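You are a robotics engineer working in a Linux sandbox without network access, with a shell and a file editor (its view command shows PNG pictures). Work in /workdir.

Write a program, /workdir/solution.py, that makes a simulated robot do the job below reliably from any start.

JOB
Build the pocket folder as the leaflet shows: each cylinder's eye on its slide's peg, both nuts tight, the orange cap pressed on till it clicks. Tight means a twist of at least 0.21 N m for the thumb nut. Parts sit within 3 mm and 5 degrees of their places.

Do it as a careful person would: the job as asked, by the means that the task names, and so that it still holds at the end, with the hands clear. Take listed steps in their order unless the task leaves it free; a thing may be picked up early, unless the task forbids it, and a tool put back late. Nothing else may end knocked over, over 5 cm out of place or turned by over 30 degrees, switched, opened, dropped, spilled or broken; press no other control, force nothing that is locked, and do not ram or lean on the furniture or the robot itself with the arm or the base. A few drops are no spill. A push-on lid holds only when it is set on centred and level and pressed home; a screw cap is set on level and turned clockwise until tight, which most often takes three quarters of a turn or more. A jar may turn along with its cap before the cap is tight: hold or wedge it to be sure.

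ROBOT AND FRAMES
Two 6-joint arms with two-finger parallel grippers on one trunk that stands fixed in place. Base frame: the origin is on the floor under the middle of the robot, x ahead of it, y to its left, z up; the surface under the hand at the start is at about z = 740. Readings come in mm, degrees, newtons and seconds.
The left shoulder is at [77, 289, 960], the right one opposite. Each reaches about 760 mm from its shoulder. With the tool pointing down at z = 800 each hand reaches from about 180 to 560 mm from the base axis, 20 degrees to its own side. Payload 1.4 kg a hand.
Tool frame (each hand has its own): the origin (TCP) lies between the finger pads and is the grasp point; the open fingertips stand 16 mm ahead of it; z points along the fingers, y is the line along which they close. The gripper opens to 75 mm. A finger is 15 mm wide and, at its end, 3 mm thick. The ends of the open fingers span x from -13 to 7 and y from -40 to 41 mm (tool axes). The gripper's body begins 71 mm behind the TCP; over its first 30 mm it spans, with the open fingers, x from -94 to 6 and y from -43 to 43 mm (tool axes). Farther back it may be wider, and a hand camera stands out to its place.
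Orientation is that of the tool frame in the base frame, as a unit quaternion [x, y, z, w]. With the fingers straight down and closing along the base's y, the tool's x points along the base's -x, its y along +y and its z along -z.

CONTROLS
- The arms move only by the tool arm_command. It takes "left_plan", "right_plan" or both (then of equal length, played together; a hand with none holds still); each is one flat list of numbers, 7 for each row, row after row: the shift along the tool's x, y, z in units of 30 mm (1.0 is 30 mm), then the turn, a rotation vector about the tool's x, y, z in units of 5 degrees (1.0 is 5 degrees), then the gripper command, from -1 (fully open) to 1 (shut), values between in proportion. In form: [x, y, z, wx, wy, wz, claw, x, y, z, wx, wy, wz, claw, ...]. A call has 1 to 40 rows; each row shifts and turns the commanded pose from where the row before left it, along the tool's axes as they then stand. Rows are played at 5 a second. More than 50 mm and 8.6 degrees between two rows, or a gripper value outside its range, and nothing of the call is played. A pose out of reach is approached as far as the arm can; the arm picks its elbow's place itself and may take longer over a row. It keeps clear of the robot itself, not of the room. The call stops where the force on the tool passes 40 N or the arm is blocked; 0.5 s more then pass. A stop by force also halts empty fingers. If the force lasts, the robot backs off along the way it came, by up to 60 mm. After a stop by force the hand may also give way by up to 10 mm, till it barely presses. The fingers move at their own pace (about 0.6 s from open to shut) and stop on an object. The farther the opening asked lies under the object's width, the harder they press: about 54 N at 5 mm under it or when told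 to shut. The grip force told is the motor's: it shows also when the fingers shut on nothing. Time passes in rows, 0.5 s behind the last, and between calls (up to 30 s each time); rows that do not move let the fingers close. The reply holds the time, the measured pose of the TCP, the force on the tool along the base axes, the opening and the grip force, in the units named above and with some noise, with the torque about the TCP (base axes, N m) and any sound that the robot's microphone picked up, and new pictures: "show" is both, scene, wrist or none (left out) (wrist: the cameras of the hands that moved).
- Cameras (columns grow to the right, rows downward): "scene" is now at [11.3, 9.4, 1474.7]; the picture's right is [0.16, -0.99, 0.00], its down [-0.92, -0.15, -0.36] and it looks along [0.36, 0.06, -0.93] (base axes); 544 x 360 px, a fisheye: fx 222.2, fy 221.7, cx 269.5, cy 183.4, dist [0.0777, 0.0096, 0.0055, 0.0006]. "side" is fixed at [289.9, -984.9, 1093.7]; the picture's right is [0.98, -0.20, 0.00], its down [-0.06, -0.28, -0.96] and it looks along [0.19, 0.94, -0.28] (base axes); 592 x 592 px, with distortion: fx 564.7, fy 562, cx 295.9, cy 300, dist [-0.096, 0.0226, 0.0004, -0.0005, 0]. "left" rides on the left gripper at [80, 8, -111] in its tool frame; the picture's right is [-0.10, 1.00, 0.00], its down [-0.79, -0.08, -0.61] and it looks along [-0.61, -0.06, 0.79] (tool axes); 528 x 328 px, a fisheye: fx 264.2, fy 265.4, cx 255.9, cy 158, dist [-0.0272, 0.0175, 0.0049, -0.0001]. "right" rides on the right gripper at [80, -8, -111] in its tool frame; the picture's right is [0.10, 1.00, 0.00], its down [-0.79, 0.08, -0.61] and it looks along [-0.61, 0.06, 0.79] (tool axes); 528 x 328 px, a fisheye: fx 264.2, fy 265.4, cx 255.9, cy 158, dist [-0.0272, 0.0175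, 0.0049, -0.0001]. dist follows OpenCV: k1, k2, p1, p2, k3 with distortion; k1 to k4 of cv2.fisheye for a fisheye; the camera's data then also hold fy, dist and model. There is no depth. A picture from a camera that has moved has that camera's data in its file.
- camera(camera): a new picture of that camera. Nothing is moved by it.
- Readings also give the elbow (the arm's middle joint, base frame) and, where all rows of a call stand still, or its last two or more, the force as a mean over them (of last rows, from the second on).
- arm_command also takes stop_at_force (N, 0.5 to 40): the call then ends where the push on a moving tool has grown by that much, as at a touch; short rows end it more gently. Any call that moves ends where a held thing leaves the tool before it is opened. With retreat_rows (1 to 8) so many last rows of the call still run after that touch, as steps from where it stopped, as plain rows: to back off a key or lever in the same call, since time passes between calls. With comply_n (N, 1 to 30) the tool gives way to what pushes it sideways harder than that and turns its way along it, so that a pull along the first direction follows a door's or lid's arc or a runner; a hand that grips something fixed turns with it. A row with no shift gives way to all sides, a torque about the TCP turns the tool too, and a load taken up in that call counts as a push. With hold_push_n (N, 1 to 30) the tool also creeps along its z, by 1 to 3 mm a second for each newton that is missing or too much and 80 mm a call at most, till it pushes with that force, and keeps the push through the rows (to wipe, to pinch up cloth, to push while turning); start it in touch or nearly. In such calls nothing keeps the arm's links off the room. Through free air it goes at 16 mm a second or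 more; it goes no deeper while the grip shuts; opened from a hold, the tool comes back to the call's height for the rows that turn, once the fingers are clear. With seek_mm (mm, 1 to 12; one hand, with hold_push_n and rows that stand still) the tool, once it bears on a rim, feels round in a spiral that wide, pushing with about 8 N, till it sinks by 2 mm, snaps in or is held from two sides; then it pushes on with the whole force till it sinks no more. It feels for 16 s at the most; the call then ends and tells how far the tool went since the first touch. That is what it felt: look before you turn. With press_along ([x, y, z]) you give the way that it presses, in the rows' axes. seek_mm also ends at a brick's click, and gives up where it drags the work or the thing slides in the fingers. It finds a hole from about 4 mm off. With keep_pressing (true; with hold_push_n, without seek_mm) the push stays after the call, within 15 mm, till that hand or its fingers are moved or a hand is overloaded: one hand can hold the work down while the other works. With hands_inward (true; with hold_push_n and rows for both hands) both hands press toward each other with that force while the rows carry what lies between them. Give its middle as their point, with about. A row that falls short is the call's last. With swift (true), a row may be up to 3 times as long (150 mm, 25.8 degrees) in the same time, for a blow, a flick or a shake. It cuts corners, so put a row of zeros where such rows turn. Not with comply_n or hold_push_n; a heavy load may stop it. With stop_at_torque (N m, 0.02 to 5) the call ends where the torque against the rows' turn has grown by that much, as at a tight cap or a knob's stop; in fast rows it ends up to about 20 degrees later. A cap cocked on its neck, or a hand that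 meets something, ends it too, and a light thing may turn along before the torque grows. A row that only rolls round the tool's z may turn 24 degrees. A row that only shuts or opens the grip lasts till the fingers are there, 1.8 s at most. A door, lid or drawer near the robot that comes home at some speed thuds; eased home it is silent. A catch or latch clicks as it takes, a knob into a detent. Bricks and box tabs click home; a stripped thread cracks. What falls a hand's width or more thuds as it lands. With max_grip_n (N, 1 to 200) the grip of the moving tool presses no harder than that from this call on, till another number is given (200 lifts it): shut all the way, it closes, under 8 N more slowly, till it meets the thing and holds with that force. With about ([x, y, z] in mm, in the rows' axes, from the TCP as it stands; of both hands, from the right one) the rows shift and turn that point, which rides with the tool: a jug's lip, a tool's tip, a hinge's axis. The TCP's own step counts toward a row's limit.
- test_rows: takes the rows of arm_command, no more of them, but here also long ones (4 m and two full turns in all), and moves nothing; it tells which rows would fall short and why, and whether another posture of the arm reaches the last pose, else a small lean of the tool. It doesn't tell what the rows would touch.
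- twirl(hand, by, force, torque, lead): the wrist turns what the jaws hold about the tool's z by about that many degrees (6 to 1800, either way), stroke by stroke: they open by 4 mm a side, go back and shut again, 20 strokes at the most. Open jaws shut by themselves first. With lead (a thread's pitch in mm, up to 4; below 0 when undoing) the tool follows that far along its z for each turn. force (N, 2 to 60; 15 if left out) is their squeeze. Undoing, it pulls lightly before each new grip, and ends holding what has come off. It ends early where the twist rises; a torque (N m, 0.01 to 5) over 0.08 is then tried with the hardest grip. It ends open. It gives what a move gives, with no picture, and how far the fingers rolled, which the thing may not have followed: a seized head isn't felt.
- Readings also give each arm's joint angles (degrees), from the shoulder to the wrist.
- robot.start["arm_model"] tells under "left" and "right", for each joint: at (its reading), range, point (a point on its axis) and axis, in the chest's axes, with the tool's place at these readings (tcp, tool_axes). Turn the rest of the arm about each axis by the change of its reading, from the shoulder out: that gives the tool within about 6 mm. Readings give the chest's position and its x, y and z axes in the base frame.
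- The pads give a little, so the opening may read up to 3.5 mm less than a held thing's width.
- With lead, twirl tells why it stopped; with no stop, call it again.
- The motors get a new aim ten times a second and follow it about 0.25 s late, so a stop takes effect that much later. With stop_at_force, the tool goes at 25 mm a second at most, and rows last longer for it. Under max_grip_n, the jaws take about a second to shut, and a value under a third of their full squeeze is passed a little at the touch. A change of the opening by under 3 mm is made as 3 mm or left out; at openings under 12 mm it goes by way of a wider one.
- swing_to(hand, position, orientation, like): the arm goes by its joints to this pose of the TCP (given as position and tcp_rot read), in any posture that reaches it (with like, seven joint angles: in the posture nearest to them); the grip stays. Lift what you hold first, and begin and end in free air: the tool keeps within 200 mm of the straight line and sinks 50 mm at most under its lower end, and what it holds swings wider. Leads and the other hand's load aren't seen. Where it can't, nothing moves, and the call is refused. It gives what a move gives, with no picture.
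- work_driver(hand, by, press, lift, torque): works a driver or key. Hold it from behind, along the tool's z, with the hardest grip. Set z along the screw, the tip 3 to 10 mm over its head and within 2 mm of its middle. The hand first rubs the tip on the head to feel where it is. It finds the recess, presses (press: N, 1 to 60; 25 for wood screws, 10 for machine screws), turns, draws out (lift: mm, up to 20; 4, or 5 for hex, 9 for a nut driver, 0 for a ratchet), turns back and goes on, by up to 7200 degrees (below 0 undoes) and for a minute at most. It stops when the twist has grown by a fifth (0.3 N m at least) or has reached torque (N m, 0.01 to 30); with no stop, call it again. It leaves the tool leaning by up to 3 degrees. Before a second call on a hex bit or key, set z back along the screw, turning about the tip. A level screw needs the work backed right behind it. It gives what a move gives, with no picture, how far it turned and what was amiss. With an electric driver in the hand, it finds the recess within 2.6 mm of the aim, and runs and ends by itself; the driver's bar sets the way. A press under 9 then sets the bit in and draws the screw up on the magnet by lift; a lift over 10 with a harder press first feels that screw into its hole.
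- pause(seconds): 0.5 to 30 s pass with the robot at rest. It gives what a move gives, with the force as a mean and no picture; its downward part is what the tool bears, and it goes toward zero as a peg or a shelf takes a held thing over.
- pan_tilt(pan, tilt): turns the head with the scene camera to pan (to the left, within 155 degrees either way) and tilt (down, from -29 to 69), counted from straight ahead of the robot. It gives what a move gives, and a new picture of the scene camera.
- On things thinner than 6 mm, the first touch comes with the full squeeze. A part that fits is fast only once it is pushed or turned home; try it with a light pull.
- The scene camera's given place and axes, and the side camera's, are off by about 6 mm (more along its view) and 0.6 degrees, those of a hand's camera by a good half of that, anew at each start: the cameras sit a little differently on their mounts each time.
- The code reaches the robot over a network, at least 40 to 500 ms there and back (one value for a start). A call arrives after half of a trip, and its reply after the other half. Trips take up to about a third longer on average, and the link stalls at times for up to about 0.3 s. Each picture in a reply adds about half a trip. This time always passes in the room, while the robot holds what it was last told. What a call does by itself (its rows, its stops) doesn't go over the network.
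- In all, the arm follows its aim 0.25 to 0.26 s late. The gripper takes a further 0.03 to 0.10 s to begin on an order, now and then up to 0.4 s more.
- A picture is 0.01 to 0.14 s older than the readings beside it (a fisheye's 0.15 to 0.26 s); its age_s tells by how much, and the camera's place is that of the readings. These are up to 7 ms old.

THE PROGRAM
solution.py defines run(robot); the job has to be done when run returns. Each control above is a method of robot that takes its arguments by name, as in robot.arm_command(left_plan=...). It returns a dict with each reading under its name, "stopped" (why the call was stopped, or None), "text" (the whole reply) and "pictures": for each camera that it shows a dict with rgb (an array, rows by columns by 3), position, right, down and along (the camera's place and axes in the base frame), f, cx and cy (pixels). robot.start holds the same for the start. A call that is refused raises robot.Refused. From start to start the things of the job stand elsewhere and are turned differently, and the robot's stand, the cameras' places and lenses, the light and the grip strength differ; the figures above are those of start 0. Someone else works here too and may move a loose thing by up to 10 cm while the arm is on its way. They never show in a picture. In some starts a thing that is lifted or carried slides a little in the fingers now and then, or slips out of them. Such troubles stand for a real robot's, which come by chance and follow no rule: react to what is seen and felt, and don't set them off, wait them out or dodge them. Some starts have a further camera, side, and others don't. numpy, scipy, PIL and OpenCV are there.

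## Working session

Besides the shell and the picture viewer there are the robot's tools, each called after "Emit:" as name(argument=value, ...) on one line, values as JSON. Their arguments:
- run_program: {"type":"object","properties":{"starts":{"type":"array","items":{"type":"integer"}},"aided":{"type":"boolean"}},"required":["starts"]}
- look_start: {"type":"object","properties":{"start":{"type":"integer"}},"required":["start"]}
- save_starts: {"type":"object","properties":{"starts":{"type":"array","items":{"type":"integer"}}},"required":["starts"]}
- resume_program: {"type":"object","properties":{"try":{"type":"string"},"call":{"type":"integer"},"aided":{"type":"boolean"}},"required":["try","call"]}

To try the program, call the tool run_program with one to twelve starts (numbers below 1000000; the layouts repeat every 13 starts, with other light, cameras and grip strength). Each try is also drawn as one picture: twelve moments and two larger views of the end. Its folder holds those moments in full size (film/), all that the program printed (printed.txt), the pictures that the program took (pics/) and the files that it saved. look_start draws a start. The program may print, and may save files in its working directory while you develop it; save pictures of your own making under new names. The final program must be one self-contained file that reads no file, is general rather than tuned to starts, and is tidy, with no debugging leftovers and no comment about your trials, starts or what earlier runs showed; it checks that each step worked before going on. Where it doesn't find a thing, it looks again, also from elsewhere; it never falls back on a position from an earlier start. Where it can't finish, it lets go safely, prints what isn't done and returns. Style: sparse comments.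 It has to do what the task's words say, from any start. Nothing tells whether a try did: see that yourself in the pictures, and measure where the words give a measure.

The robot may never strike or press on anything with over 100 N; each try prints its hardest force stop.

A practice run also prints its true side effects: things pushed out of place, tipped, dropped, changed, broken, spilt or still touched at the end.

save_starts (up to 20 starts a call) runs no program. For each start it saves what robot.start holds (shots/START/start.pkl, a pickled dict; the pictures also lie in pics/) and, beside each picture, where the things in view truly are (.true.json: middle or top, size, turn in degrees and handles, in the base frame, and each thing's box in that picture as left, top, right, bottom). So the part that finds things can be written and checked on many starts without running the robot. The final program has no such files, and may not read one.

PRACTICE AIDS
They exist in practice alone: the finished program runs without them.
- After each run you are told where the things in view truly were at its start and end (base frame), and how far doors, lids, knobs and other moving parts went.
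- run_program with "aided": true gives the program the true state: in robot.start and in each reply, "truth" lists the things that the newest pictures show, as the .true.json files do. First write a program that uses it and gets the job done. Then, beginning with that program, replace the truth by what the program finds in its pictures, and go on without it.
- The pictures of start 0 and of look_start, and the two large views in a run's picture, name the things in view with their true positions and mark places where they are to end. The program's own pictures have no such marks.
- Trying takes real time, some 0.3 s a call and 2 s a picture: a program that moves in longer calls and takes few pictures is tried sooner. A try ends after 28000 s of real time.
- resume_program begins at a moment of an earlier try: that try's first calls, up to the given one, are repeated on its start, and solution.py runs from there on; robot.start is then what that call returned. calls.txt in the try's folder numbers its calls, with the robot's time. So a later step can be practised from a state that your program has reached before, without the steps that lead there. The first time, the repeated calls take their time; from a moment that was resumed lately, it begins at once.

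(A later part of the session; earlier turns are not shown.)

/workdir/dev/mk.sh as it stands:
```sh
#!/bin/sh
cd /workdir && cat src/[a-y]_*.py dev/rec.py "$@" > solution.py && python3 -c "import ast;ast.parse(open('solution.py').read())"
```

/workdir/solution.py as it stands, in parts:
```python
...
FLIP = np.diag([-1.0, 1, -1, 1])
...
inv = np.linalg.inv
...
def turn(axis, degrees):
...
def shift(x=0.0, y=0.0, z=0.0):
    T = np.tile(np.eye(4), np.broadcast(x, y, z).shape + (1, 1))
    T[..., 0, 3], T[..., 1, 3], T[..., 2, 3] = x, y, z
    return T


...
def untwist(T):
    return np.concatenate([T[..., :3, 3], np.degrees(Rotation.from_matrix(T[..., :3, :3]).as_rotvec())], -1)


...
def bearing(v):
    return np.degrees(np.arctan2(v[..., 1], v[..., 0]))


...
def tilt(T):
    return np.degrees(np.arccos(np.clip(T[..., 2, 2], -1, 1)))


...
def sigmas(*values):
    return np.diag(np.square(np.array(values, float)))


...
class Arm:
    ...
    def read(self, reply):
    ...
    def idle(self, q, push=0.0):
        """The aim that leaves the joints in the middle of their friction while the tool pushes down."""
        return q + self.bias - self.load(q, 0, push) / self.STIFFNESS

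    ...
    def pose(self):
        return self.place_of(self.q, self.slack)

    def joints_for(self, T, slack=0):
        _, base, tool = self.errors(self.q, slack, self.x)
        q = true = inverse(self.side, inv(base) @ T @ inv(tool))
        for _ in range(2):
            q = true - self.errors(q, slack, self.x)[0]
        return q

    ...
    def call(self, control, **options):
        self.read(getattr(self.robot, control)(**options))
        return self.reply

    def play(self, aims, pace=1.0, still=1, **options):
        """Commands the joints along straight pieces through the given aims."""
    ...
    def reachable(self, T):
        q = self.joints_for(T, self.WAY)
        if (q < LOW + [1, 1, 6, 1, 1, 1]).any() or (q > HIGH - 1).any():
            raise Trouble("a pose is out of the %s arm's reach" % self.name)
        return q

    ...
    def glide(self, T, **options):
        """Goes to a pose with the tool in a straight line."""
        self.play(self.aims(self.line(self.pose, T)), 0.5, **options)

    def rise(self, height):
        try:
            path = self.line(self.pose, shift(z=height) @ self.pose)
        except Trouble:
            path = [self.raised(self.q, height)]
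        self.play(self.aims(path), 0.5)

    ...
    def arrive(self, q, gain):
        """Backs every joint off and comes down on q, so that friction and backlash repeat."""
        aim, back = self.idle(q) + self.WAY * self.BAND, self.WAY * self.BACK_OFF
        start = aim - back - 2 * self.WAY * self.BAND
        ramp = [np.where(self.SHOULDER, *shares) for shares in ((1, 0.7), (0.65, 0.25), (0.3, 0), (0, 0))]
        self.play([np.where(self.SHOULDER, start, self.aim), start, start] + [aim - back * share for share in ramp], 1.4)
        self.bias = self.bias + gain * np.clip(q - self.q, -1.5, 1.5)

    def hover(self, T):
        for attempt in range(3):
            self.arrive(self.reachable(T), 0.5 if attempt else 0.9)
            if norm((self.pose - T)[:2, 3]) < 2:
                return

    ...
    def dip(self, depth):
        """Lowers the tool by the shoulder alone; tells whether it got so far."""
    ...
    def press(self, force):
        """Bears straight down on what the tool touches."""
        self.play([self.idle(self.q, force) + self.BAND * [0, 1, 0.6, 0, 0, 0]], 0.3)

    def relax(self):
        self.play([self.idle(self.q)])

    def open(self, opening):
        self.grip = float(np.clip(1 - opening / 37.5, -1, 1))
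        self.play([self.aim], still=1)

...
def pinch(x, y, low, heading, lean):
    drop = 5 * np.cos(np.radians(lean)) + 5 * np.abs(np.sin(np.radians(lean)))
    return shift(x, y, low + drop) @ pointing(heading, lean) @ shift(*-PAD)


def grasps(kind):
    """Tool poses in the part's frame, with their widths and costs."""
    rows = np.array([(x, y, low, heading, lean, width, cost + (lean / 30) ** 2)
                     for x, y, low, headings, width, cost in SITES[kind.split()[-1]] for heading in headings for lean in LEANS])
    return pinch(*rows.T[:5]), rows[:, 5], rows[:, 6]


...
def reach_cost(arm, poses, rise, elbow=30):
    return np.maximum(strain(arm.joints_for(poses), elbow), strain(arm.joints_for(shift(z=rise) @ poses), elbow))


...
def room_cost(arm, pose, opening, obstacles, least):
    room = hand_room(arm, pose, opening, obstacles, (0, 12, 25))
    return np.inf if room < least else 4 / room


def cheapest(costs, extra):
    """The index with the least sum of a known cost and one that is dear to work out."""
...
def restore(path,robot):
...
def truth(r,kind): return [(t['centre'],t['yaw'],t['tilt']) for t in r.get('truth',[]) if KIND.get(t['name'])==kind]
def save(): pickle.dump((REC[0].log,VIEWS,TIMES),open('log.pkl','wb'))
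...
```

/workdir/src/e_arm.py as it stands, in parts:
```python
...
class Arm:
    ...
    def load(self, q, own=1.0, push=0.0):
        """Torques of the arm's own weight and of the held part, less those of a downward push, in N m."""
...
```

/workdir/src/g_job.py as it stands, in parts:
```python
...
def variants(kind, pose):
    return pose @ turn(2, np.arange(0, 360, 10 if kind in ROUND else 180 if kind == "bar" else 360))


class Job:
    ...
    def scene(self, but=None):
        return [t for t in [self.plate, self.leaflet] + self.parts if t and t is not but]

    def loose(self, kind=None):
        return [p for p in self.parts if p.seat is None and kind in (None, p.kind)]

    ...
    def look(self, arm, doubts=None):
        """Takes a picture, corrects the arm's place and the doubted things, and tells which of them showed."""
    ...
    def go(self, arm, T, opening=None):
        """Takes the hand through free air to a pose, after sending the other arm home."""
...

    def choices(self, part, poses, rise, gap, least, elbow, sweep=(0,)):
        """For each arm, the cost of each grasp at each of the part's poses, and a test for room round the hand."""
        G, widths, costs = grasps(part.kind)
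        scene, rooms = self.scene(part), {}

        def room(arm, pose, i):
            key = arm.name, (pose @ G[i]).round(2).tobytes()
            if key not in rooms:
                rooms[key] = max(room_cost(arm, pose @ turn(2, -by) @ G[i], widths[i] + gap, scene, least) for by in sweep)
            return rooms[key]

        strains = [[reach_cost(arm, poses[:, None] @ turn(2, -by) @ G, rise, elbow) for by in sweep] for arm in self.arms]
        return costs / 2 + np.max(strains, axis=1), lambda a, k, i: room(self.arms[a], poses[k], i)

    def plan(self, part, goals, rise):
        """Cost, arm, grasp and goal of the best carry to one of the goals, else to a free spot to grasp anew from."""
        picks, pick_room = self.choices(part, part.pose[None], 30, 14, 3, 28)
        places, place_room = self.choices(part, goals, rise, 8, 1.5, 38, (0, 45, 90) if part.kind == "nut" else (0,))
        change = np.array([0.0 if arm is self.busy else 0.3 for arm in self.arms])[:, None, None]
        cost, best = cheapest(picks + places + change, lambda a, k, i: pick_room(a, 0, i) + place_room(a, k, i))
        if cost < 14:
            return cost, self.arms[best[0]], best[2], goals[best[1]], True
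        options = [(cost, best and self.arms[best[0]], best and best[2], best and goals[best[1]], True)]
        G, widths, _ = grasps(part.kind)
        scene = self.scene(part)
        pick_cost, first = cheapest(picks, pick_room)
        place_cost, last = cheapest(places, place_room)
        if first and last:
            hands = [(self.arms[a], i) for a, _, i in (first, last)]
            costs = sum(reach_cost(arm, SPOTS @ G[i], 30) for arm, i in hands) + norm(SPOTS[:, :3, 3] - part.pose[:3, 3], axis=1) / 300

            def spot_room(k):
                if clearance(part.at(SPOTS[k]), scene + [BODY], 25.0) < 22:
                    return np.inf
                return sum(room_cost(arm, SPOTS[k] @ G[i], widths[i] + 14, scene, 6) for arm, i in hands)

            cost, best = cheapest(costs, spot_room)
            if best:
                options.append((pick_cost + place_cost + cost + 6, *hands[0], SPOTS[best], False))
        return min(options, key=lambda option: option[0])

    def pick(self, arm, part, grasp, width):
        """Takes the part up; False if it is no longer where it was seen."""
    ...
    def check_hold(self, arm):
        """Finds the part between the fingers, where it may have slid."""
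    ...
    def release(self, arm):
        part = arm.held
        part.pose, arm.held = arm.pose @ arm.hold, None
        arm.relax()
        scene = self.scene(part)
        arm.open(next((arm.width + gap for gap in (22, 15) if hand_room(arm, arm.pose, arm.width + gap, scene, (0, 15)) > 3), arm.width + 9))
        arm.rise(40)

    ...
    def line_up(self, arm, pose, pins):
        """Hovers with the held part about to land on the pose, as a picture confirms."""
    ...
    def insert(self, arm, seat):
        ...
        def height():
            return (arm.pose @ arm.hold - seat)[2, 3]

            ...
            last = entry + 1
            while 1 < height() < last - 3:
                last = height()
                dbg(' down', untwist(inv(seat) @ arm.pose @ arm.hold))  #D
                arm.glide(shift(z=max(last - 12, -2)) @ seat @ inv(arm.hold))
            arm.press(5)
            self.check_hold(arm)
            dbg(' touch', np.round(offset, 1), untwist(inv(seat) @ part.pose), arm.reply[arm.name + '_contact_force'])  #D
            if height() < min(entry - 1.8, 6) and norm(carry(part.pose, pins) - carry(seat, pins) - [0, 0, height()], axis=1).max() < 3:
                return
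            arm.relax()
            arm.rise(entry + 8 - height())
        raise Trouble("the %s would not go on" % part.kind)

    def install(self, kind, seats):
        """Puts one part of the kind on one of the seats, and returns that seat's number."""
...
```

View /workdir/v/a.png

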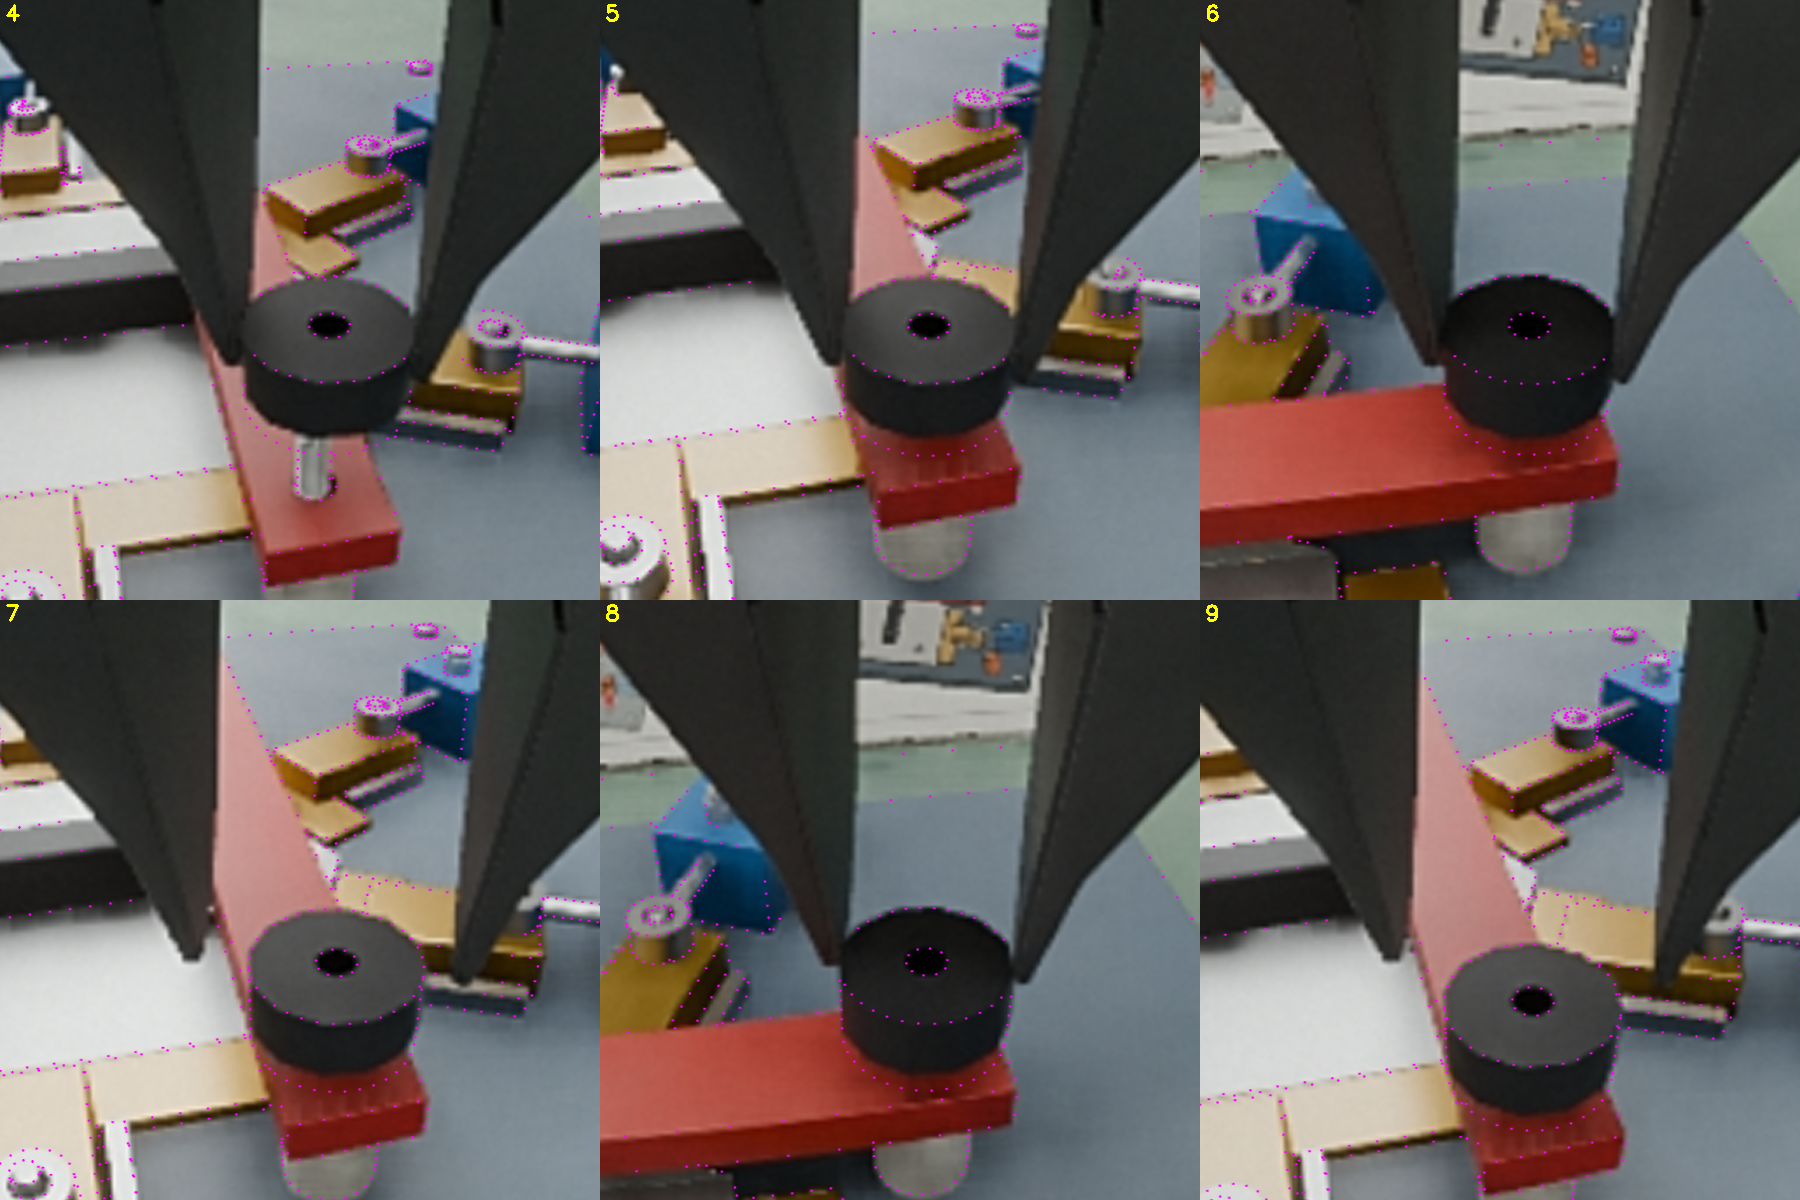

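```bash
cd /workdir && ls -ld --time-style=full-iso runs/013*/printed.txt runs/013*/solution.py | awk '{print $7,$9}' | head -30; python3 - <<'E'
p='src/g_job.py'; s=open(p).read()
s=s.replace('''    def choices(self, part, poses, rise, gap, least, elbow, sweep=(0,)):''','''    def choices(self, part, poses, rise, gap, least, elbow):''')
s=s.replace('''                rooms[key] = max(room_cost(arm, pose @ turn(2, -by) @ G[i], widths[i] + gap, scene, least) for by in sweep)
            return rooms[key]

        strains = [[reach_cost(arm, poses[:, None] @ turn(2, -by) @ G, rise, elbow) for by in sweep] for arm in self.arms]
        return costs / 2 + np.max(strains, axis=1), lambda a, k, i: room(self.arms[a], poses[k], i)
''','''                rooms[key] = room_cost(arm, pose @ G[i], widths[i] + gap, scene, least)
            return rooms[key]

        strains = np.array([reach_cost(arm, poses[:, None] @ G, rise, elbow) for arm in self.arms])
        return costs / 2 + strains, lambda a, k, i: room(self.arms[a], poses[k], i)
''')
s=s.replace('''self.choices(part, goals, rise, 8, 1.5, 38, (0, 45, 90) if part.kind == "nut" else (0,))''','''self.choices(part, goals, rise, 8, 1.5, 38)''')
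s=s.replace('''if height() < min(entry - 1.8, 6) and''','''if height() < min(entry - 1.8, 10 if part.kind == "nut" else 6) and''')
open(p,'w').write(s)
E
cat > dev/n2.py <<'E'
def tell(arm,tag,kind='nut',*more):
    r=arm.reply; n=arm.name
    print(tag,'#',REC[0].base+len(REC[0].log)-1,round(r['clock']),'F',r[n+'_contact_force'],'T',r[n+'_ft_torque'],'w',arm.opening,r[n+'_finger_force'],'aim-q',(arm.aim-arm.q).round(1),[t for t in truth(r,kind) if t[0][2]>755],*more)
def stroke_plan(self,nut):
    options=[]
    for arm in self.arms:
        out=bearing(nut.middle-[60,300*arm.side,0])
        for lean in range(15,46,5):
            for half in range(32,89,8):
                options.append((arm,pinch(0,0,5,out+np.arange(half,-half-1,-8),lean),320/half+(lean/15)**2/2))
    centre=shift(*nut.pose[:3,3]); scene=self.scene(nut)
    costs=np.array([cost+reach_cost(arm,centre@G,0,36).max()/2 for arm,G,cost in options])
    cost,best=cheapest(costs,lambda i:max(room_cost(options[i][0],centre@g,44,scene,1) for g in options[i][1][::2])/4)
    return options[best[0]][:2]
def tighten(self,nut):
    arm,G=stroke_plan(self,nut)
    print('STROKE',arm.name,len(G)*8-8,tilt(G[0]@FLIP))
    place=lambda:shift(*nut.seat[:2,3],max(nut.pose[2,3],nut.seat[2,3]))
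    self.go(arm,shift(z=30)@place()@G[0],44)
    self.look(arm,{nut:sigmas(.3,.3,2,0,0,0)})
    arm.hover(shift(z=18)@place()@G[0]); arm.glide(place()@G[0])
    trim=np.zeros(6); grip=15; tight=0
    for stroke in range(40):
        v=self.look(arm,{nut:sigmas(.3,.3,1,0,0,0)})
        print('  at',untwist(inv(place()@G[0])@arm.pose).round(1),'nut h',round((nut.pose-nut.seat)[2,3],2),truth(REC[0].log[-1][2],'nut'))
        path=arm.reachable(place()@G)
        arm.grip=1.0
        arm.play([arm.aim]+arm.aims(path[1:],2),1.4,2,max_grip_n=grip)
        tell(arm,'turned','nut',untwist(inv(place()@G[-1])@arm.pose).round(1))
        if stroke==0: self.look(arm)
        if arm.reply[arm.name+'_ft_torque'][2]>.2 and (nut.pose-nut.seat)[2,3]<2: tight+=1
        if tight:
            if tight>len(GRIPS): break
            grip=GRIPS[tight-1]
        arm.grip=1-44/37.5
        arm.aim,back=arm.aim,arm.idle(arm.q)
        aims=np.array(arm.aims(path[-2::-1]))+trim*np.linspace(0,1,len(path)-1)[:,None]
        arm.play([arm.aim]+list(aims),1.4,1)
        trim+=.6*np.clip(path[0]-arm.q,-1,1)
    arm.relax(); arm.open(44); arm.rise(40)
GRIPS=[15,10,20,30,45,200]
def run(robot):
    job,k=restore('/workdir/runs/018_start0/cp_490.pkl',robot)
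    try:
        seats=job.todo['nut']
        job.install('nut',seats)
        nut=next(p for p in job.parts if p.kind=='nut' and p.seat is not None)
        try: tighten(job,nut)
        except Trouble as e: print(e); a=job.busy; a.grip=-.2; a.robot.arm_command(**{a.name+'_plan':[0,0,0,0,0,0,-.2]*3+[0,0,-1,0,0,0,-.2]}); a.call('pause',seconds=.5)
        kind='cap'; seats=job.todo[kind]
        goals=np.vstack([variants(kind,job.plate.pose@seat) for seat in seats])
        G,widths,_=grasps(kind)
        while True:
            part=job.loose(kind)[0]
            cost,arm,index,seat,direct=job.plan(part,goals,25)
            print('PLAN',part.middle,cost,arm.name,direct,tilt(G[index]@FLIP),arm.joints_for(seat@G[index]))
            if job.pick(arm,part,G[index],widths[index]): break
        entry=9.5; pins=np.zeros((1,3))
        job.go(arm,shift(z=entry+28)@seat@inv(arm.hold))
        arm.arrive(arm.reachable(shift(z=entry+16)@seat@inv(arm.hold)),0.9)
        job.check_hold(arm)
        job.line_up(arm,shift(z=entry)@seat,pins)
        at=lambda:untwist(inv(seat)@arm.pose@arm.hold)
        tell(arm,'lined','cap',at())
        print('dip',arm.dip(at()[2]-entry+4)); tell(arm,'dipped','cap',at())
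        for f in 3,6,10,14,18,22,26,30:
            arm.press(f); tell(arm,'press %d'%f,'cap',at())
            if 'click' in arm.reply['text']: print(arm.reply['text'][:600]); break
        job.look(arm); print(at())
        job.release(arm); job.look(arm,{part:sigmas(1,1,2,1,1,0)}); print(untwist(inv(seat)@part.pose))
    finally: save()
E
dev/mk.sh dev/n2.py
```

```text
03:26:39.854502375 runs/013_start0/printed.txt
03:25:59.789142388 runs/013_start0/solution.py
03:26:41.150502423 runs/013_start1/printed.txt
03:25:57.269751168 runs/013_start1/solution.py
03:25:42.331214638 runs/013_start10/printed.txt
03:25:37.561925013 runs/013_start10/solution.py
03:26:43.298502501 runs/013_start11/printed.txt
03:25:59.942603439 runs/013_start11/solution.py
03:26:07.718501201 runs/013_start2/printed.txt
03:25:19.812076720 runs/013_start2/solution.py
03:26:01.414500970 runs/013_start3/printed.txt
03:25:57.212890591 runs/013_start3/solution.py
03:26:07.378501188 runs/013_start4/printed.txt
03:25:19.153810550 runs/013_start4/solution.py
03:26:04.770501093 runs/013_start5/printed.txt
03:25:19.309698010 runs/013_start5/solution.py
03:26:23.058501761 runs/013_start6/printed.txt
03:25:38.900434223 runs/013_start6/solution.py
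03:26:24.062501798 runs/013_start7/printed.txt
03:25:37.696960534 runs/013_start7/solution.py
03:26:07.370501188 runs/013_start8/printed.txt
03:25:19.992572360 runs/013_start8/solution.py
03:26:24.286501806 runs/013_start9/printed.txt
03:25:38.596356411 runs/013_start9/solution.py
```

Emit:
resume_program(try="018_start0", call=490, aided=true)

```text
start 0: the program ran to its end; ended at 1130 s after 108 calls; force stops 0; side effects: none; picture: runs/020_start0/film.png
truly, at the start (base frame, mm): pocket template middle [343.0, 268.0, 750.0], turned -33.0 degrees; long folding slide middle [743.0, 339.0, 752.0], turned 6.0 degrees; air cylinder middle [342.0, -87.0, 757.0], turned 45.0 degrees; long folding slide middle [549.0, 427.0, 752.0], turned -39.0 degrees; air cylinder middle [276.0, -184.0, 757.0], turned 155.0 degrees; short folding slide middle [641.0, 251.0, 752.0], turned 156.0 degrees; air cylinder middle [656.0, -282.0, 757.0], turned 174.0 degrees; short folding slide middle [345.0, 63.0, 752.0], turned 153.0 degrees; air cylinder middle [637.0, -361.0, 757.0], turned -17.0 degrees; bridge bar middle [552.0, -477.0, 745.0], turned 8.0 degrees; spacer sleeve middle [621.0, -221.0, 751.0], turned 31.0 degrees; spacer sleeve middle [412.0, -367.0, 751.0], turned 113.0 degrees; thumb nut middle [430.0, -244.0, 747.0], turned -54.0 degrees; thumb nut middle [555.0, -284.0, 747.0], turned 123.0 degrees; size coding cap middle [505.0, -344.0, 752.0], turned -51.0 degrees
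truly, at the end (base frame, mm): pocket template middle [506.0, -20.0, 762.0], turned -90.0 degrees; long folding slide middle [491.0, 70.0, 764.0], turned 90.0 degrees; air cylinder middle [490.0, 118.0, 769.0], turned 90.0 degrees; long folding slide middle [491.0, -110.0, 764.0], turned -90.0 degrees; air cylinder middle [491.0, -158.0, 769.0], turned -90.0 degrees; short folding slide middle [585.0, 23.0, 764.0], turned 26.0 degrees; air cylinder middle [629.0, 44.0, 769.0], turned 26.0 degrees; short folding slide middle [586.0, -63.0, 764.0], turned -25.0 degrees; air cylinder middle [629.0, -84.0, 769.0], turned -26.0 degrees; bridge bar middle [544.0, -19.0, 778.0], turned 90.0 degrees; spacer sleeve middle [545.0, 78.0, 763.0], turned 11.0 degrees; spacer sleeve middle [544.0, -118.0, 763.0], turned 133.0 degrees; thumb nut middle [545.0, -118.0, 791.0], turned -108.0 degrees; thumb nut middle [555.0, -284.0, 747.0], turned 123.0 degrees; size coding cap middle [443.0, -155.0, 764.0], turned -71.0 degrees; leaflet middle [827.0, -154.0, 873.0], turned -91.0 degrees
0.  -0.1 -0. ]
    poise 0.32 [-0.12 -0.14  0.08 -0.1  -0.17 -0.11]
   look 28 #583 1112s r [ 0.2  0.1  0.2 -0.  -0.1 -0. ] pla:0.94/144 cap:0.94/32 [-0.1 -0.   0.1 -0.1 -0.  -0. ]
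 lined 0.13 [ 3.11  2.44  8.17  0.41 -1.02 -0.02]
lined # 583 1112 F [-0.1, -0.9, 3.0] T [0.03, 0.07, 0.02] w 18.7 53.8 aim-q [ 0.4  1.3  0.1 -0.3  0.5  0.4] [([447.0, -154.0, 781.0], -71.0, 1)] [ 3.11  2.44 17.67  0.41 -1.02 -0.02]
dip True
dipped # 585 1115 F [-2.0, -1.3, 2.6] T [-0.04, 0.05, 0.07] w 18.7 55.0 aim-q [ 0.2  1.5 -0.3  1.2  0.1  0.1] [([443.0, -155.0, 768.0], -71.0, 0)] [-1.32 -0.66  4.99 -0.47  0.41 -0.1 ]
press 3 # 586 1116 F [-1.6, -1.3, 4.3] T [-0.09, -0.02, -0.01] w 18.7 54.2 aim-q [ 0.   1.7  0.2  1.2  0.5 -0.2] [([443.0, -155.0, 765.0], -71.0, 0)] [-1.19 -1.05  1.99 -0.57  0.46 -0.18]
press 6 # 587 1117 F [-1.8, -0.3, 7.4] T [-0.06, 0.03, -0.01] w 18.7 54.0 aim-q [ 0.1  2.8  0.7  1.1  1.4 -0.2] [([443.0, -155.0, 765.0], -71.0, 0)] [-0.76 -1.78  0.93 -0.67  0.45 -0.22]
press 10 # 588 1118 F [0.0, -0.3, 11.2] T [-0.03, 0.05, -0.04] w 18.7 54.1 aim-q [ 0.   4.   1.3  1.2  2.6 -0.2] [([443.0, -155.0, 765.0], -71.0, 0)] [-0.64 -2.23  0.18 -0.75  0.5  -0.25]
press 14 # 589 1119 F [-0.9, 0.2, 15.0] T [-0.1, 0.07, -0.02] w 18.7 53.8 aim-q [ 0.   5.1  1.8  1.5  3.7 -0.2] [([443.0, -155.0, 765.0], -71.0, 0)] [-0.76 -2.95 -0.68 -0.84  0.57 -0.28]
press 18 # 590 1121 F [-0.2, 0.5, 20.9] T [-0.11, 0.06, 0.0] w 18.7 54.0 aim-q [ 0.   6.1  2.5  1.7  4.9 -0.4] [([443.0, -155.0, 765.0], -71.0, 0)] [-0.83 -3.32 -1.75 -0.9   0.63 -0.37]
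  !! 591 arm_command None ["right joints allow a turn about the tool's z of: [20.0, -220.0]", 'heard: snap']
press 22 # 591 1122 F [-1.7, -0.3, 23.1] T [-0.07, -0.05, -0.02] w 18.7 53.9 aim-q [-0.1  7.1  3.1  1.8  6.  -0.3] [([443.0, -155.0, 764.0], -71.0, 0)] [-1.6  -3.35 -3.74 -1.04  0.75 -0.25]
press 26 # 592 1123 F [-2.9, -0.3, 26.8] T [0.1, -0.23, -0.07] w 18.7 54.0 aim-q [-0.1  7.8  3.8  1.4  7.1 -0.3] [([443.0, -155.0, 764.0], -71.0, 1)] [-4.59 -5.27 -7.85 -1.6   1.52 -0.17]
press 30 # 593 1124 F [0.0, -0.8, 30.6] T [0.12, 0.03, -0.02] w 18.7 54.2 aim-q [ 0.   9.2  4.1  1.4  8.3 -0.2] [([443.0, -155.0, 764.0], -71.0, 0)] [ -4.97  -5.88 -10.05  -1.68   1.69  -0.21]
   look 29 #594 1124s r [  3.1   4.8 -10.3  -0.    1.4   0.9] pla:0.94/109 cap:0.94/32 [ 0.2 -0.3 -0.1 -0.5 -0.3  0. ]
[-0.04  0.11  0.73 -1.29  0.02 -0.04]
   look 30 #598 1130s r [-1.2 -4.3  4.6  0.2 -0.7 -0.7] pla:0.89/131 cap:0.97/62
[-0.42  0.77  2.59 -0.93 -0.21 -0.04]
```

```bash
cd /workdir; grep -v "poise" runs/020_start0/printed.txt | cut -c1-200 | sed 's/, (\[555.*//' | head -90
```

```text
PLAN nut [ 445.98 -241.39  747.38] 1.4 right True 10.0 [ 4. 53. 81. 53. 85. 20.] [12. 56. 63. 55. 79. 99.]
   look 0 #493 859s r [ 0.5  0.7 -0.1 -0.1 -0.   0. ] pla:0.86/212 nut:0.92/84 nut:0.67/53
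   look 1 #497 865s r [-0.7  0.3 -0.4  0.1 -0.  -0. ] pla:0.86/192 nut:0.82/89
 down [ 1.06 -0.99 -1.39  0.17  0.19 -0.18] 1.5527478922117552
   look 2 #500 868s r [ 0.1  0.1  0.2 -0.  -0.   0. ] pla:0.88/200 nut:0.83/67
 shut 26.5 [ 2.17 -0.05  1.09  0.43  0.71 -0.16]
CHECKPOINT 501 held nut 870s
   look 3 #504 877s r [-0.  -0.3 -0.2 -0.3 -0.  -0.1] pla:0.88/236 nut:0.91/66 [ 0.2 -0.1  0.1 -0.3 -1.2  0. ]
   look 4 #505 877s r [ 0.  -0.   0.5  0.  -0.1  0. ] pla:0.66/237 nut:0.97/65 [ 0.5 -0.1 -0.2 -0.6 -2.   0. ]
   look 5 #510 887s r [-0.2 -0.7  0.5 -0.2 -0.  -0.1] pla:0.88/229 nut:0.94/65 [ 0.1 -0.  -0.  -0.  -0.2  0. ]
 lined 0.29 [ 0.51  3.33 10.05  1.2  -0.5   0.18]
 stands [-0.16 -0.56 12.74 -0.23 -0.28  0.16]
 down [ 1.43 -1.58  3.83 -0.75 -0.76  0.17]
   look 6 #517 894s r [-0.1 -0.1 -1.6  0.   0.1  0. ] pla:0.89/243 nut:0.88/64 [ 0.  -0.   0.3 -0.6 -1.6  0. ]
   look 7 #518 894s r [ 0. -0. -0. -0. -0.  0.] pla:0.88/243 nut:0.92/65 [ 0.1 -0.   1.2 -0.9 -2.3  0. ]
 touch [0 0] [ 0.32  0.15  6.41 -1.38 -3.46  0.42] [-2.5, -1.9, 8.5]
   look 8 #522 899s r [ 0.6 -1.1  0.3 -0.   0.1 -0. ] pla:0.94/212 nut:0.88/82
SEATED nut [-0.05  0.09  6.95 -1.11 -3.12  0.42]
STROKE right 176 14.999999999999996
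   look 9 #524 908s r [ 1.9 -1.6  0.4 -0.1  0.1  0.4] pla:0.86/270 nut:0.73/96
   look 10 #527 912s r [-0.5  1.4  0.1  0.1  0.1 -0.2] pla:0.87/277 nut:0.71/99
  at [-1.5 -1.3 -1.5  0.2  0.2 -0.7] nut h 7.13 [([545.0, -118.0, 797.0], -124.0, 0)
turned # 528 919 F [-12.0, -5.2, 0.5] T [0.05, 0.07, 0.09] w 26.9 13.4 aim-q [ 0.3  2.7 -3.   2.4  0.7  1. ] [([545.0, -118.0, 796.0], 61.0, 0)] [ 2.   0.3  4.3  0.2  0.4 -0.6]
   look 11 #529 919s r [ 0.5  0.2  1.7 -0.1 -0.2 -0.1] pla:0.88/220
   look 12 #531 925s r [ 0.9  1.   2.1  0.1 -0.4  0.4] pla:0.86/276 nut:0.71/99
  at [-2.6 -0.5 -0.1  0.2 -0.3  0.8] nut h 6.8 [([545.0, -118.0, 796.0], 61.0, 0)
turned # 532 933 F [-12.0, -5.6, 1.0] T [-0.03, 0.11, 0.08] w 26.5 13.5 aim-q [-0.1  3.2 -3.1  2.5  0.3  0.9] [([545.0, -118.0, 796.0], -113.0, 0)] [-2.8 -0.1  0.8 -0.1 -0.1 -0.9]
   look 13 #534 939s r [ 0.7  0.7  1.6  0.1 -0.4  0.4] pla:0.87/278 nut:0.72/99
  at [-1.4  0.4  0.1  0.   0.   0.4] nut h 6.57 [([545.0, -118.0, 796.0], -114.0, 0)
turned # 535 946 F [-6.8, -3.0, 1.6] T [0.05, 0.15, 0.09] w 26.5 15.0 aim-q [-0.   2.8 -2.5  2.2  0.7  0.7] [([545.0, -118.0, 795.0], 70.0, 0)] [ 0.2  0.5  0.6 -0.1  0.3 -0.9]
   look 14 #537 953s r [ 1.8  0.   1.1  0.1 -0.5  0.6] pla:0.87/279 nut:0.65/99
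  at [-0.8 -0.1 -0.2 -0.1  0.3  0.2] nut h 6.27 [([545.0, -118.0, 795.0], 69.0, 0)
turned # 538 960 F [-12.0, -5.7, 0.9] T [0.09, 0.13, 0.11] w 26.5 14.1 aim-q [ 0.4  2.6 -2.   1.7  0.5  0.8] [([545.0, -118.0, 795.0], -108.0, 0)] [ 0.7  0.5 -0.2  0.   0.1 -1.2]
   look 15 #540 966s r [ 1.1  0.1  0.6  0.1 -0.5  0.4] pla:0.89/277 nut:0.69/99
  at [-2.3 -0.2 -0.6  0.1  0.  -0.1] nut h 5.92 [([545.0, -118.0, 795.0], -108.0, 0)
turned # 541 974 F [-11.0, -6.5, 1.6] T [0.07, 0.1, 0.1] w 26.9 14.5 aim-q [ 0.4  2.7 -2.   1.8  0.2  0.8] [([545.0, -118.0, 794.0], 75.0, 0)] [ 0.3  0.6  0.1 -0.1 -0.2 -1.1]
   look 16 #543 980s r [ 0.8  0.2  0.4  0.1 -0.3  0.3] pla:0.88/280 nut:0.69/99
  at [-2.6 -0.3  0.8  0.   0.1  0.2] nut h 5.62 [([545.0, -118.0, 794.0], 75.0, 0)
turned # 544 987 F [-6.2, -4.0, 0.9] T [0.04, 0.14, 0.07] w 26.9 14.4 aim-q [ 0.3  2.7 -2.3  1.9 -0.1  0.7] [([545.0, -118.0, 794.0], -102.0, 0)] [ 0.6  0.5  0.8 -0.  -0.5 -1. ]
   look 17 #546 993s r [ 1.1 -0.7 -0.  -0.   0.1  0.1] pla:0.87/281 nut:0.66/99
  at [-2.2  0.4  0.6 -0.3  0.3 -0.5] nut h 5.29 [([545.0, -118.0, 794.0], -102.0, 0)
turned # 547 1001 F [-9.7, -5.3, 1.4] T [0.08, 0.08, 0.07] w 27.3 14.1 aim-q [ 0.4  2.7 -2.1  1.5  0.1  0.9] [([545.0, -118.0, 793.0], 81.0, 0)] [ 0.5  0.9  0.5  0.1 -0.3 -0.6]
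   look 18 #549 1006s r [ 0.6 -0.1  0.2  0.1  0.   0.2] pla:0.88/280 nut:0.76/100
  at [-3.2  0.1  0.2 -0.1  0.3 -0.3] nut h 5.06 [([545.0, -118.0, 793.0], 81.0, 0)
turned # 550 1014 F [-3.8, -0.9, 3.2] T [0.03, 0.07, 0.13] w 27.3 13.9 aim-q [-0.1  2.5 -1.6  1.4 -0.2  1. ] [([545.0, -118.0, 793.0], -95.0, 0)] [-1.2  1.1  0.5  0.  -0.6 -0.7]
   look 19 #552 1020s r [ 1.  -0.5 -0.4  0.  -0.4  0.3] pla:0.85/276 nut:0.79/99
  at [-1.9 -1.7  0.4  0.2  0.3  0.5] nut h 4.64 [([545.0, -118.0, 793.0], -95.0, 0)
turned # 553 1027 F [-10.0, -5.0, 1.0] T [0.12, -0.07, 0.09] w 26.9 12.1 aim-q [ 0.5  2.6 -2.1  1.7  0.   0.6] [([545.0, -118.0, 792.0], 90.0, 0)] [ 0.1  0.3  1.1  0.1 -0.4 -0.8]
   look 20 #555 1033s r [ 0.5  0.1  0.4  0.1 -0.3  0.3] pla:0.89/281 nut:0.79/100
  at [-3.3  0.7  0.7 -0.   0.   0.2] nut h 4.15 [([545.0, -118.0, 792.0], 90.0, 0)
turned # 556 1040 F [-11.5, -5.5, 2.1] T [0.01, 0.09, 0.08] w 26.5 12.8 aim-q [ 0.4  2.6 -1.9  1.7 -0.2  0.9] [([545.0, -118.0, 792.0], -85.0, 0)] [-0.   0.2  0.2  0.  -0.6 -1.1]
   look 21 #558 1046s r [ 0.4 -0.2  0.   0.1 -0.4  0.2] pla:0.88/280 nut:0.88/99
  at [-1.2  0.4 -0.2 -0.   0.2  0. ] nut h 3.71 [([545.0, -118.0, 792.0], -85.0, 0)
turned # 559 1054 F [-12.1, -5.3, 1.3] T [0.05, 0.17, 0.06] w 26.5 15.2 aim-q [ 0.5  2.4 -1.5  1.4  0.6  1. ] [([545.0, -118.0, 792.0], 99.0, 0)] [ 1.   0.3  0.3  0.1  0.2 -1.1]
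   look 22 #561 1060s r [ 0.8  0.2  0.6 -0.  -0.2  0.3] pla:0.86/280 nut:0.79/99
  at [-2.1 -0.4  0.1  0.1  0.2 -0.1] nut h 3.36 [([545.0, -118.0, 792.0], 99.0, 0)
turned # 562 1067 F [-11.1, -6.5, 1.5] T [0.11, 0.1, 0.09] w 26.5 13.1 aim-q [ 0.4  2.6 -2.   1.5  0.3  0.9] [([545.0, -118.0, 791.0], -79.0, 0)] [ 0.7  0.3  0.7  0.1 -0.2 -1. ]
   look 23 #564 1073s r [ 0.9 -1.1  0.4 -0.  -0.   0.2] pla:0.89/281 nut:0.79/99
  at [-1.5  1.   1.1 -0.4  0.1 -0.5] nut h 2.96 [([545.0, -118.0, 791.0], -79.0, 0)
  !! 565 arm_command stopped in row 22 (right hand): the held thing left the tool; the commanded pose is now the measured one ["right joints allow a turn about the tool's z of: [60.0, -180.0]", 'stopp
the right arm fell short: stopped in row 22 (right hand): the held thing left the tool; the commanded pose is now the measured one
PLAN [ 515.74 -339.91  751.  ] 1.138095238095229 right True 0.0 [ 14.7   39.4  100.07  37.6   88.58  90.85]
   look 24 #570 1092s r [-0.4  0.7  0.1 -0.1  0.  -0. ] pla:0.94/48 cap:0.97/61 nut:0.77/90
   look 25 #575 1100s r [ 0.2 -1.  -0.2  0.2  0.  -0.1] pla:0.94/32 cap:0.93/68
 down [ 1.24  0.07  0.05  0.22  0.28 -0.11] -0.045711584511877845
   look 26 #577 1102s r [-0.1 -0.  -0.1  0.  -0.  -0. ] pla:0.91/32 cap:0.94/32
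 shut 18.7 [ 1.04 -0.    0.12  0.12  0.14 -0.06]
   look 27 #581 1110s r [ 0.   0.9 -0.5  0.   0.  -0.1] pla:0.95/144 cap:0.94/32 [-0.1  0.1  0.1 -0.  -0.1 -0. ]
   look 28 #583 1112s r [ 0.2  0.1  0.2 -0.  -0.1 -0. ] pla:0.94/144 cap:0.94/32 [-0.1 -0.   0.1 -0.1 -0.  -0. ]
 lined 0.13 [ 3.11  2.44  8.17  0.41 -1.02 -0.02]
lined # 583 1112 F [-0.1, -0.9, 3.0] T [0.03, 0.07, 0.02] w 18.7 53.8 aim-q [ 0.4  1.3  0.1 -0.3  0.5  0.4] [([447.0, -154.0, 781.0], -71.0, 1)] [ 3.11  2.44 17.67  0.41 -1.02 -0.02]
dip True
dipped # 585 1115 F [-2.0, -1.3, 2.6] T [-0.04, 0.05, 0.07] w 18.7 55.0 aim-q [ 0.2  1.5 -0.3  1.2  0.1  0.1] [([443.0, -155.0, 768.0], -71.0, 0)] [-1.32 -0.66  4.99 -0.47  0.41 -0.1 ]
press 3 # 586 1116 F [-1.6, -1.3, 4.3] T [-0.09, -0.02, -0.01] w 18.7 54.2 aim-q [ 0.   1.7  0.2  1.2  0.5 -0.2] [([443.0, -155.0, 765.0], -71.0, 0)] [-1.19 -1.05  1.99 -0.57  0.46 -0.18]
press 6 # 587 1117 F [-1.8, -0.3, 7.4] T [-0.06, 0.03, -0.01] w 18.7 54.0 aim-q [ 0.1  2.8  0.7  1.1  1.4 -0.2] [([443.0, -155.0, 765.0], -71.0, 0)] [-0.76 -1.78  0.93 -0.67  0.45 -0.22]
press 10 # 588 1118 F [0.0, -0.3, 11.2] T [-0.03, 0.05, -0.04] w 18.7 54.1 aim-q [ 0.   4.   1.3  1.2  2.6 -0.2] [([443.0, -155.0, 765.0], -71.0, 0)] [-0.64 -2.23  0.18 -0.75  0.5  -0.25]
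press 14 # 589 1119 F [-0.9, 0.2, 15.0] T [-0.1, 0.07, -0.02] w 18.7 53.8 aim-q [ 0.   5.1  1.8  1.5  3.7 -0.2] [([443.0, -155.0, 765.0], -71.0, 0)] [-0.76 -2.95 -0.68 -0.84  0.57 -0.28]
press 18 # 590 1121 F [-0.2, 0.5, 20.9] T [-0.11, 0.06, 0.0] w 18.7 54.0 aim-q [ 0.   6.1  2.5  1.7  4.9 -0.4] [([443.0, -155.0, 765.0], -71.0, 0)] [-0.83 -3.32 -1.75 -0.9   0.63 -0.37]
  !! 591 arm_command None ["right joints allow a turn about the tool's z of: [20.0, -220.0]", 'heard: snap']
press 22 # 591 1122 F [-1.7, -0.3, 23.1] T [-0.07, -0.05, -0.02] w 18.7 53.9 aim-q [-0.1  7.1  3.1  1.8  6.  -0.3] [([443.0, -155.0, 764.0], -71.0, 0)] [-1.6  -3.35 -3.74 -1.04  0.75 -0.25]
press 26 # 592 1123 F [-2.9, -0.3, 26.8] T [0.1, -0.23, -0.07] w 18.7 54.0 aim-q [-0.1  7.8  3.8  1.4  7.1 -0.3] [([443.0, -155.0, 764.0], -71.0, 1)] [-4.59 -5.27 -7.85 -1.6   1.52 -0.17]
press 30 # 593 1124 F [0.0, -0.8, 30.6] T [0.12, 0.03, -0.02] w 18.7 54.2 aim-q [ 0.   9.2  4.1  1.4  8.3 -0.2] [([443.0, -155.0, 764.0], -71.0, 0)] [ -4.97  -5.88 -10.05  -1.68   1.69  -0.21]
   look 29 #594 1124s r [  3.1   4.8 -10.3  -0.    1.4   0.9] pla:0.94/109 cap:0.94/32 [ 0.2 -0.3 -0.1 -0.5 -0.3  0. ]
[-0.04  0.11  0.73 -1.29  0.02 -0.04]
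   look 30 #598 1130s r [-1.2 -4.3  4.6  0.2 -0.7 -0.7] pla:0.89/131 cap:0.97/62
[-0.42  0.77  2.59 -0.93 -0.21 -0.04]
```

```bash
cd /workdir && python3 - <<'E'
import pickle
L,V,T=pickle.load(open('runs/020_start0/log.pkl','rb'))
for i in (562,565,566,567,591):
    n,k,r=L[i-490]; print(i,n,{x:y for x,y in k.items() if 'plan' not in x}); print('\n'.join(l[:300] for l in r['text'].split('\n') if not l.startswith(('left','truth','chest','head')))); print([ (t['name'],t['centre'],t['yaw']) for t in r.get('truth',[]) if 'nut' in t['name']])
print(sum(t[1] for t in T), sum(t[2] for t in T[1:]))
print([(n,round(a,1),round(b,1)) for n,a,b,c in T[38:50]])
E
tail -n 45 runs/020_start0/calls.txt | head -20 | cut -c1-200
```

```text
562 arm_command {'max_grip_n': 15}
clock: 1067.3
right_position: [542.1, -111.0, 808.6]
right_tcp_rot: [0.518, 0.846, -0.054, 0.112]
right_contact_force: [-11.1, -6.5, 1.5]
right_mean force: [-11.06, -5.68, 1.59]
right_ft_torque: [0.11, 0.1, 0.09]
right_grip_width: 26.5
right_finger_force: 13.1
right_joint angles: [21.1, 64.5, 0.0, 43.6, 68.9, 103.9, 83.6]
right_elbow: [301.1, -207.0, 1073.9]
right joints allow a turn about the tool's z of: [30.0, -20.0]
[('thumb nut', [545.0, -118.0, 791.0], -79.0), ('thumb nut', [555.0, -284.0, 747.0], 123.0)]
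565 arm_command {'max_grip_n': 15}
clock: 1081.0
right_position: [556.2, -124.7, 810.9]
right_tcp_rot: [0.324, 0.931, -0.047, 0.164]
right_contact_force: [0.6, 0.6, -0.3]
right_ft_torque: [-0.07, -0.01, 0.01]
right_grip_width: 0.0
right_finger_force: 41.5
right_joint angles: [20.6, 61.2, 0.0, 49.9, 57.5, 106.1, 57.4]
right_elbow: [295.1, -211.0, 1087.0]
right joints allow a turn about the tool's z of: [60.0, -180.0]
stopped in row 22 (right hand): the held thing left the tool; the commanded pose is now the measured one
[('thumb nut', [545.0, -118.0, 791.0], -108.0), ('thumb nut', [555.0, -284.0, 747.0], 123.0)]
566 arm_command {}
clock: 1082.6
right_position: [546.9, -125.2, 815.8]
right_tcp_rot: [0.323, 0.932, -0.057, 0.152]
right_contact_force: [2.7, 0.6, -3.8]
right_ft_torque: [-0.04, -0.05, 0.05]
right_grip_width: 44.9
right_finger_force: 0.0
right_joint angles: [20.9, 60.6, 0.0, 49.8, 60.2, 106.2, 57.8]
right_elbow: [294.0, -211.1, 1090.0]
right joints allow a turn about the tool's z of: [60.0, -180.0]
[('thumb nut', [545.0, -118.0, 791.0], -108.0), ('thumb nut', [555.0, -284.0, 747.0], 123.0)]
567 pause {'seconds': 0.5}
clock: 1083.7
right_position: [544.0, -124.7, 819.2]
right_tcp_rot: [0.323, 0.933, -0.06, 0.149]
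right_contact_force: [1.8, -0.3, -3.3]
right_mean force: [1.56, 0.03, -2.93]
right_ft_torque: [-0.03, -0.08, 0.04]
right_grip_width: 44.9
right_finger_force: 0.0
right_joint angles: [21.1, 60.2, 0.0, 49.8, 61.1, 106.2, 58.0]
right_elbow: [292.1, -210.0, 1091.3]
[('thumb nut', [545.0, -118.0, 791.0], -108.0), ('thumb nut', [555.0, -284.0, 747.0], 123.0)]
591 arm_command {}
clock: 1121.7
right_position: [436.7, -150.9, 771.7]
right_tcp_rot: [0.618, 0.786, 0.017, 0.0]
right_contact_force: [-1.7, -0.3, 23.1]
right_ft_torque: [-0.07, -0.05, -0.02]
right_grip_width: 18.7
right_finger_force: 53.9
right_joint angles: [14.8, 40.6, 0.0, 99.5, 38.4, 88.8, 91.3]
right_elbow: [245.0, -251.1, 1160.0]
right joints allow a turn about the tool's z of: [20.0, -220.0]
heard: snap
[('thumb nut', [545.0, -118.0, 791.0], -108.0), ('thumb nut', [555.0, -284.0, 747.0], 123.0)]
307.9474630355835 -30150.9
[('camera', 0.8, -919.1), ('arm_command', 4.8, 6.2), ('camera', 0.8, -925.3), ('arm_command', 9.5, 7.6), ('arm_command', 5.0, 6.0), ('camera', 1.0, -938.9), ('arm_command', 9.4, 7.4), ('arm_command', 5.2, 6.5), ('camera', 0.8, -952.8), ('arm_command', 8.2, 7.4), ('arm_command', 4.9, 6.0), ('camera', 0.9, -966.2)]
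554 1033.0 s arm_command
555 1033.1 s camera
556 1040.5 s arm_command
557 1046.5 s arm_command
558 1046.5 s camera
559 1053.9 s arm_command
560 1059.9 s arm_command
561 1060.0 s camera
562 1067.3 s arm_command
563 1073.4 s arm_command
564 1073.5 s camera
565 1081.0 s arm_command
566 1082.6 s arm_command
567 1083.7 s pause
568 1088.9 s swing_to
569 1091.5 s arm_command
570 1091.6 s camera
571 1094.0 s arm_command
572 1096.4 s arm_command
573 1098.6 s arm_command
```

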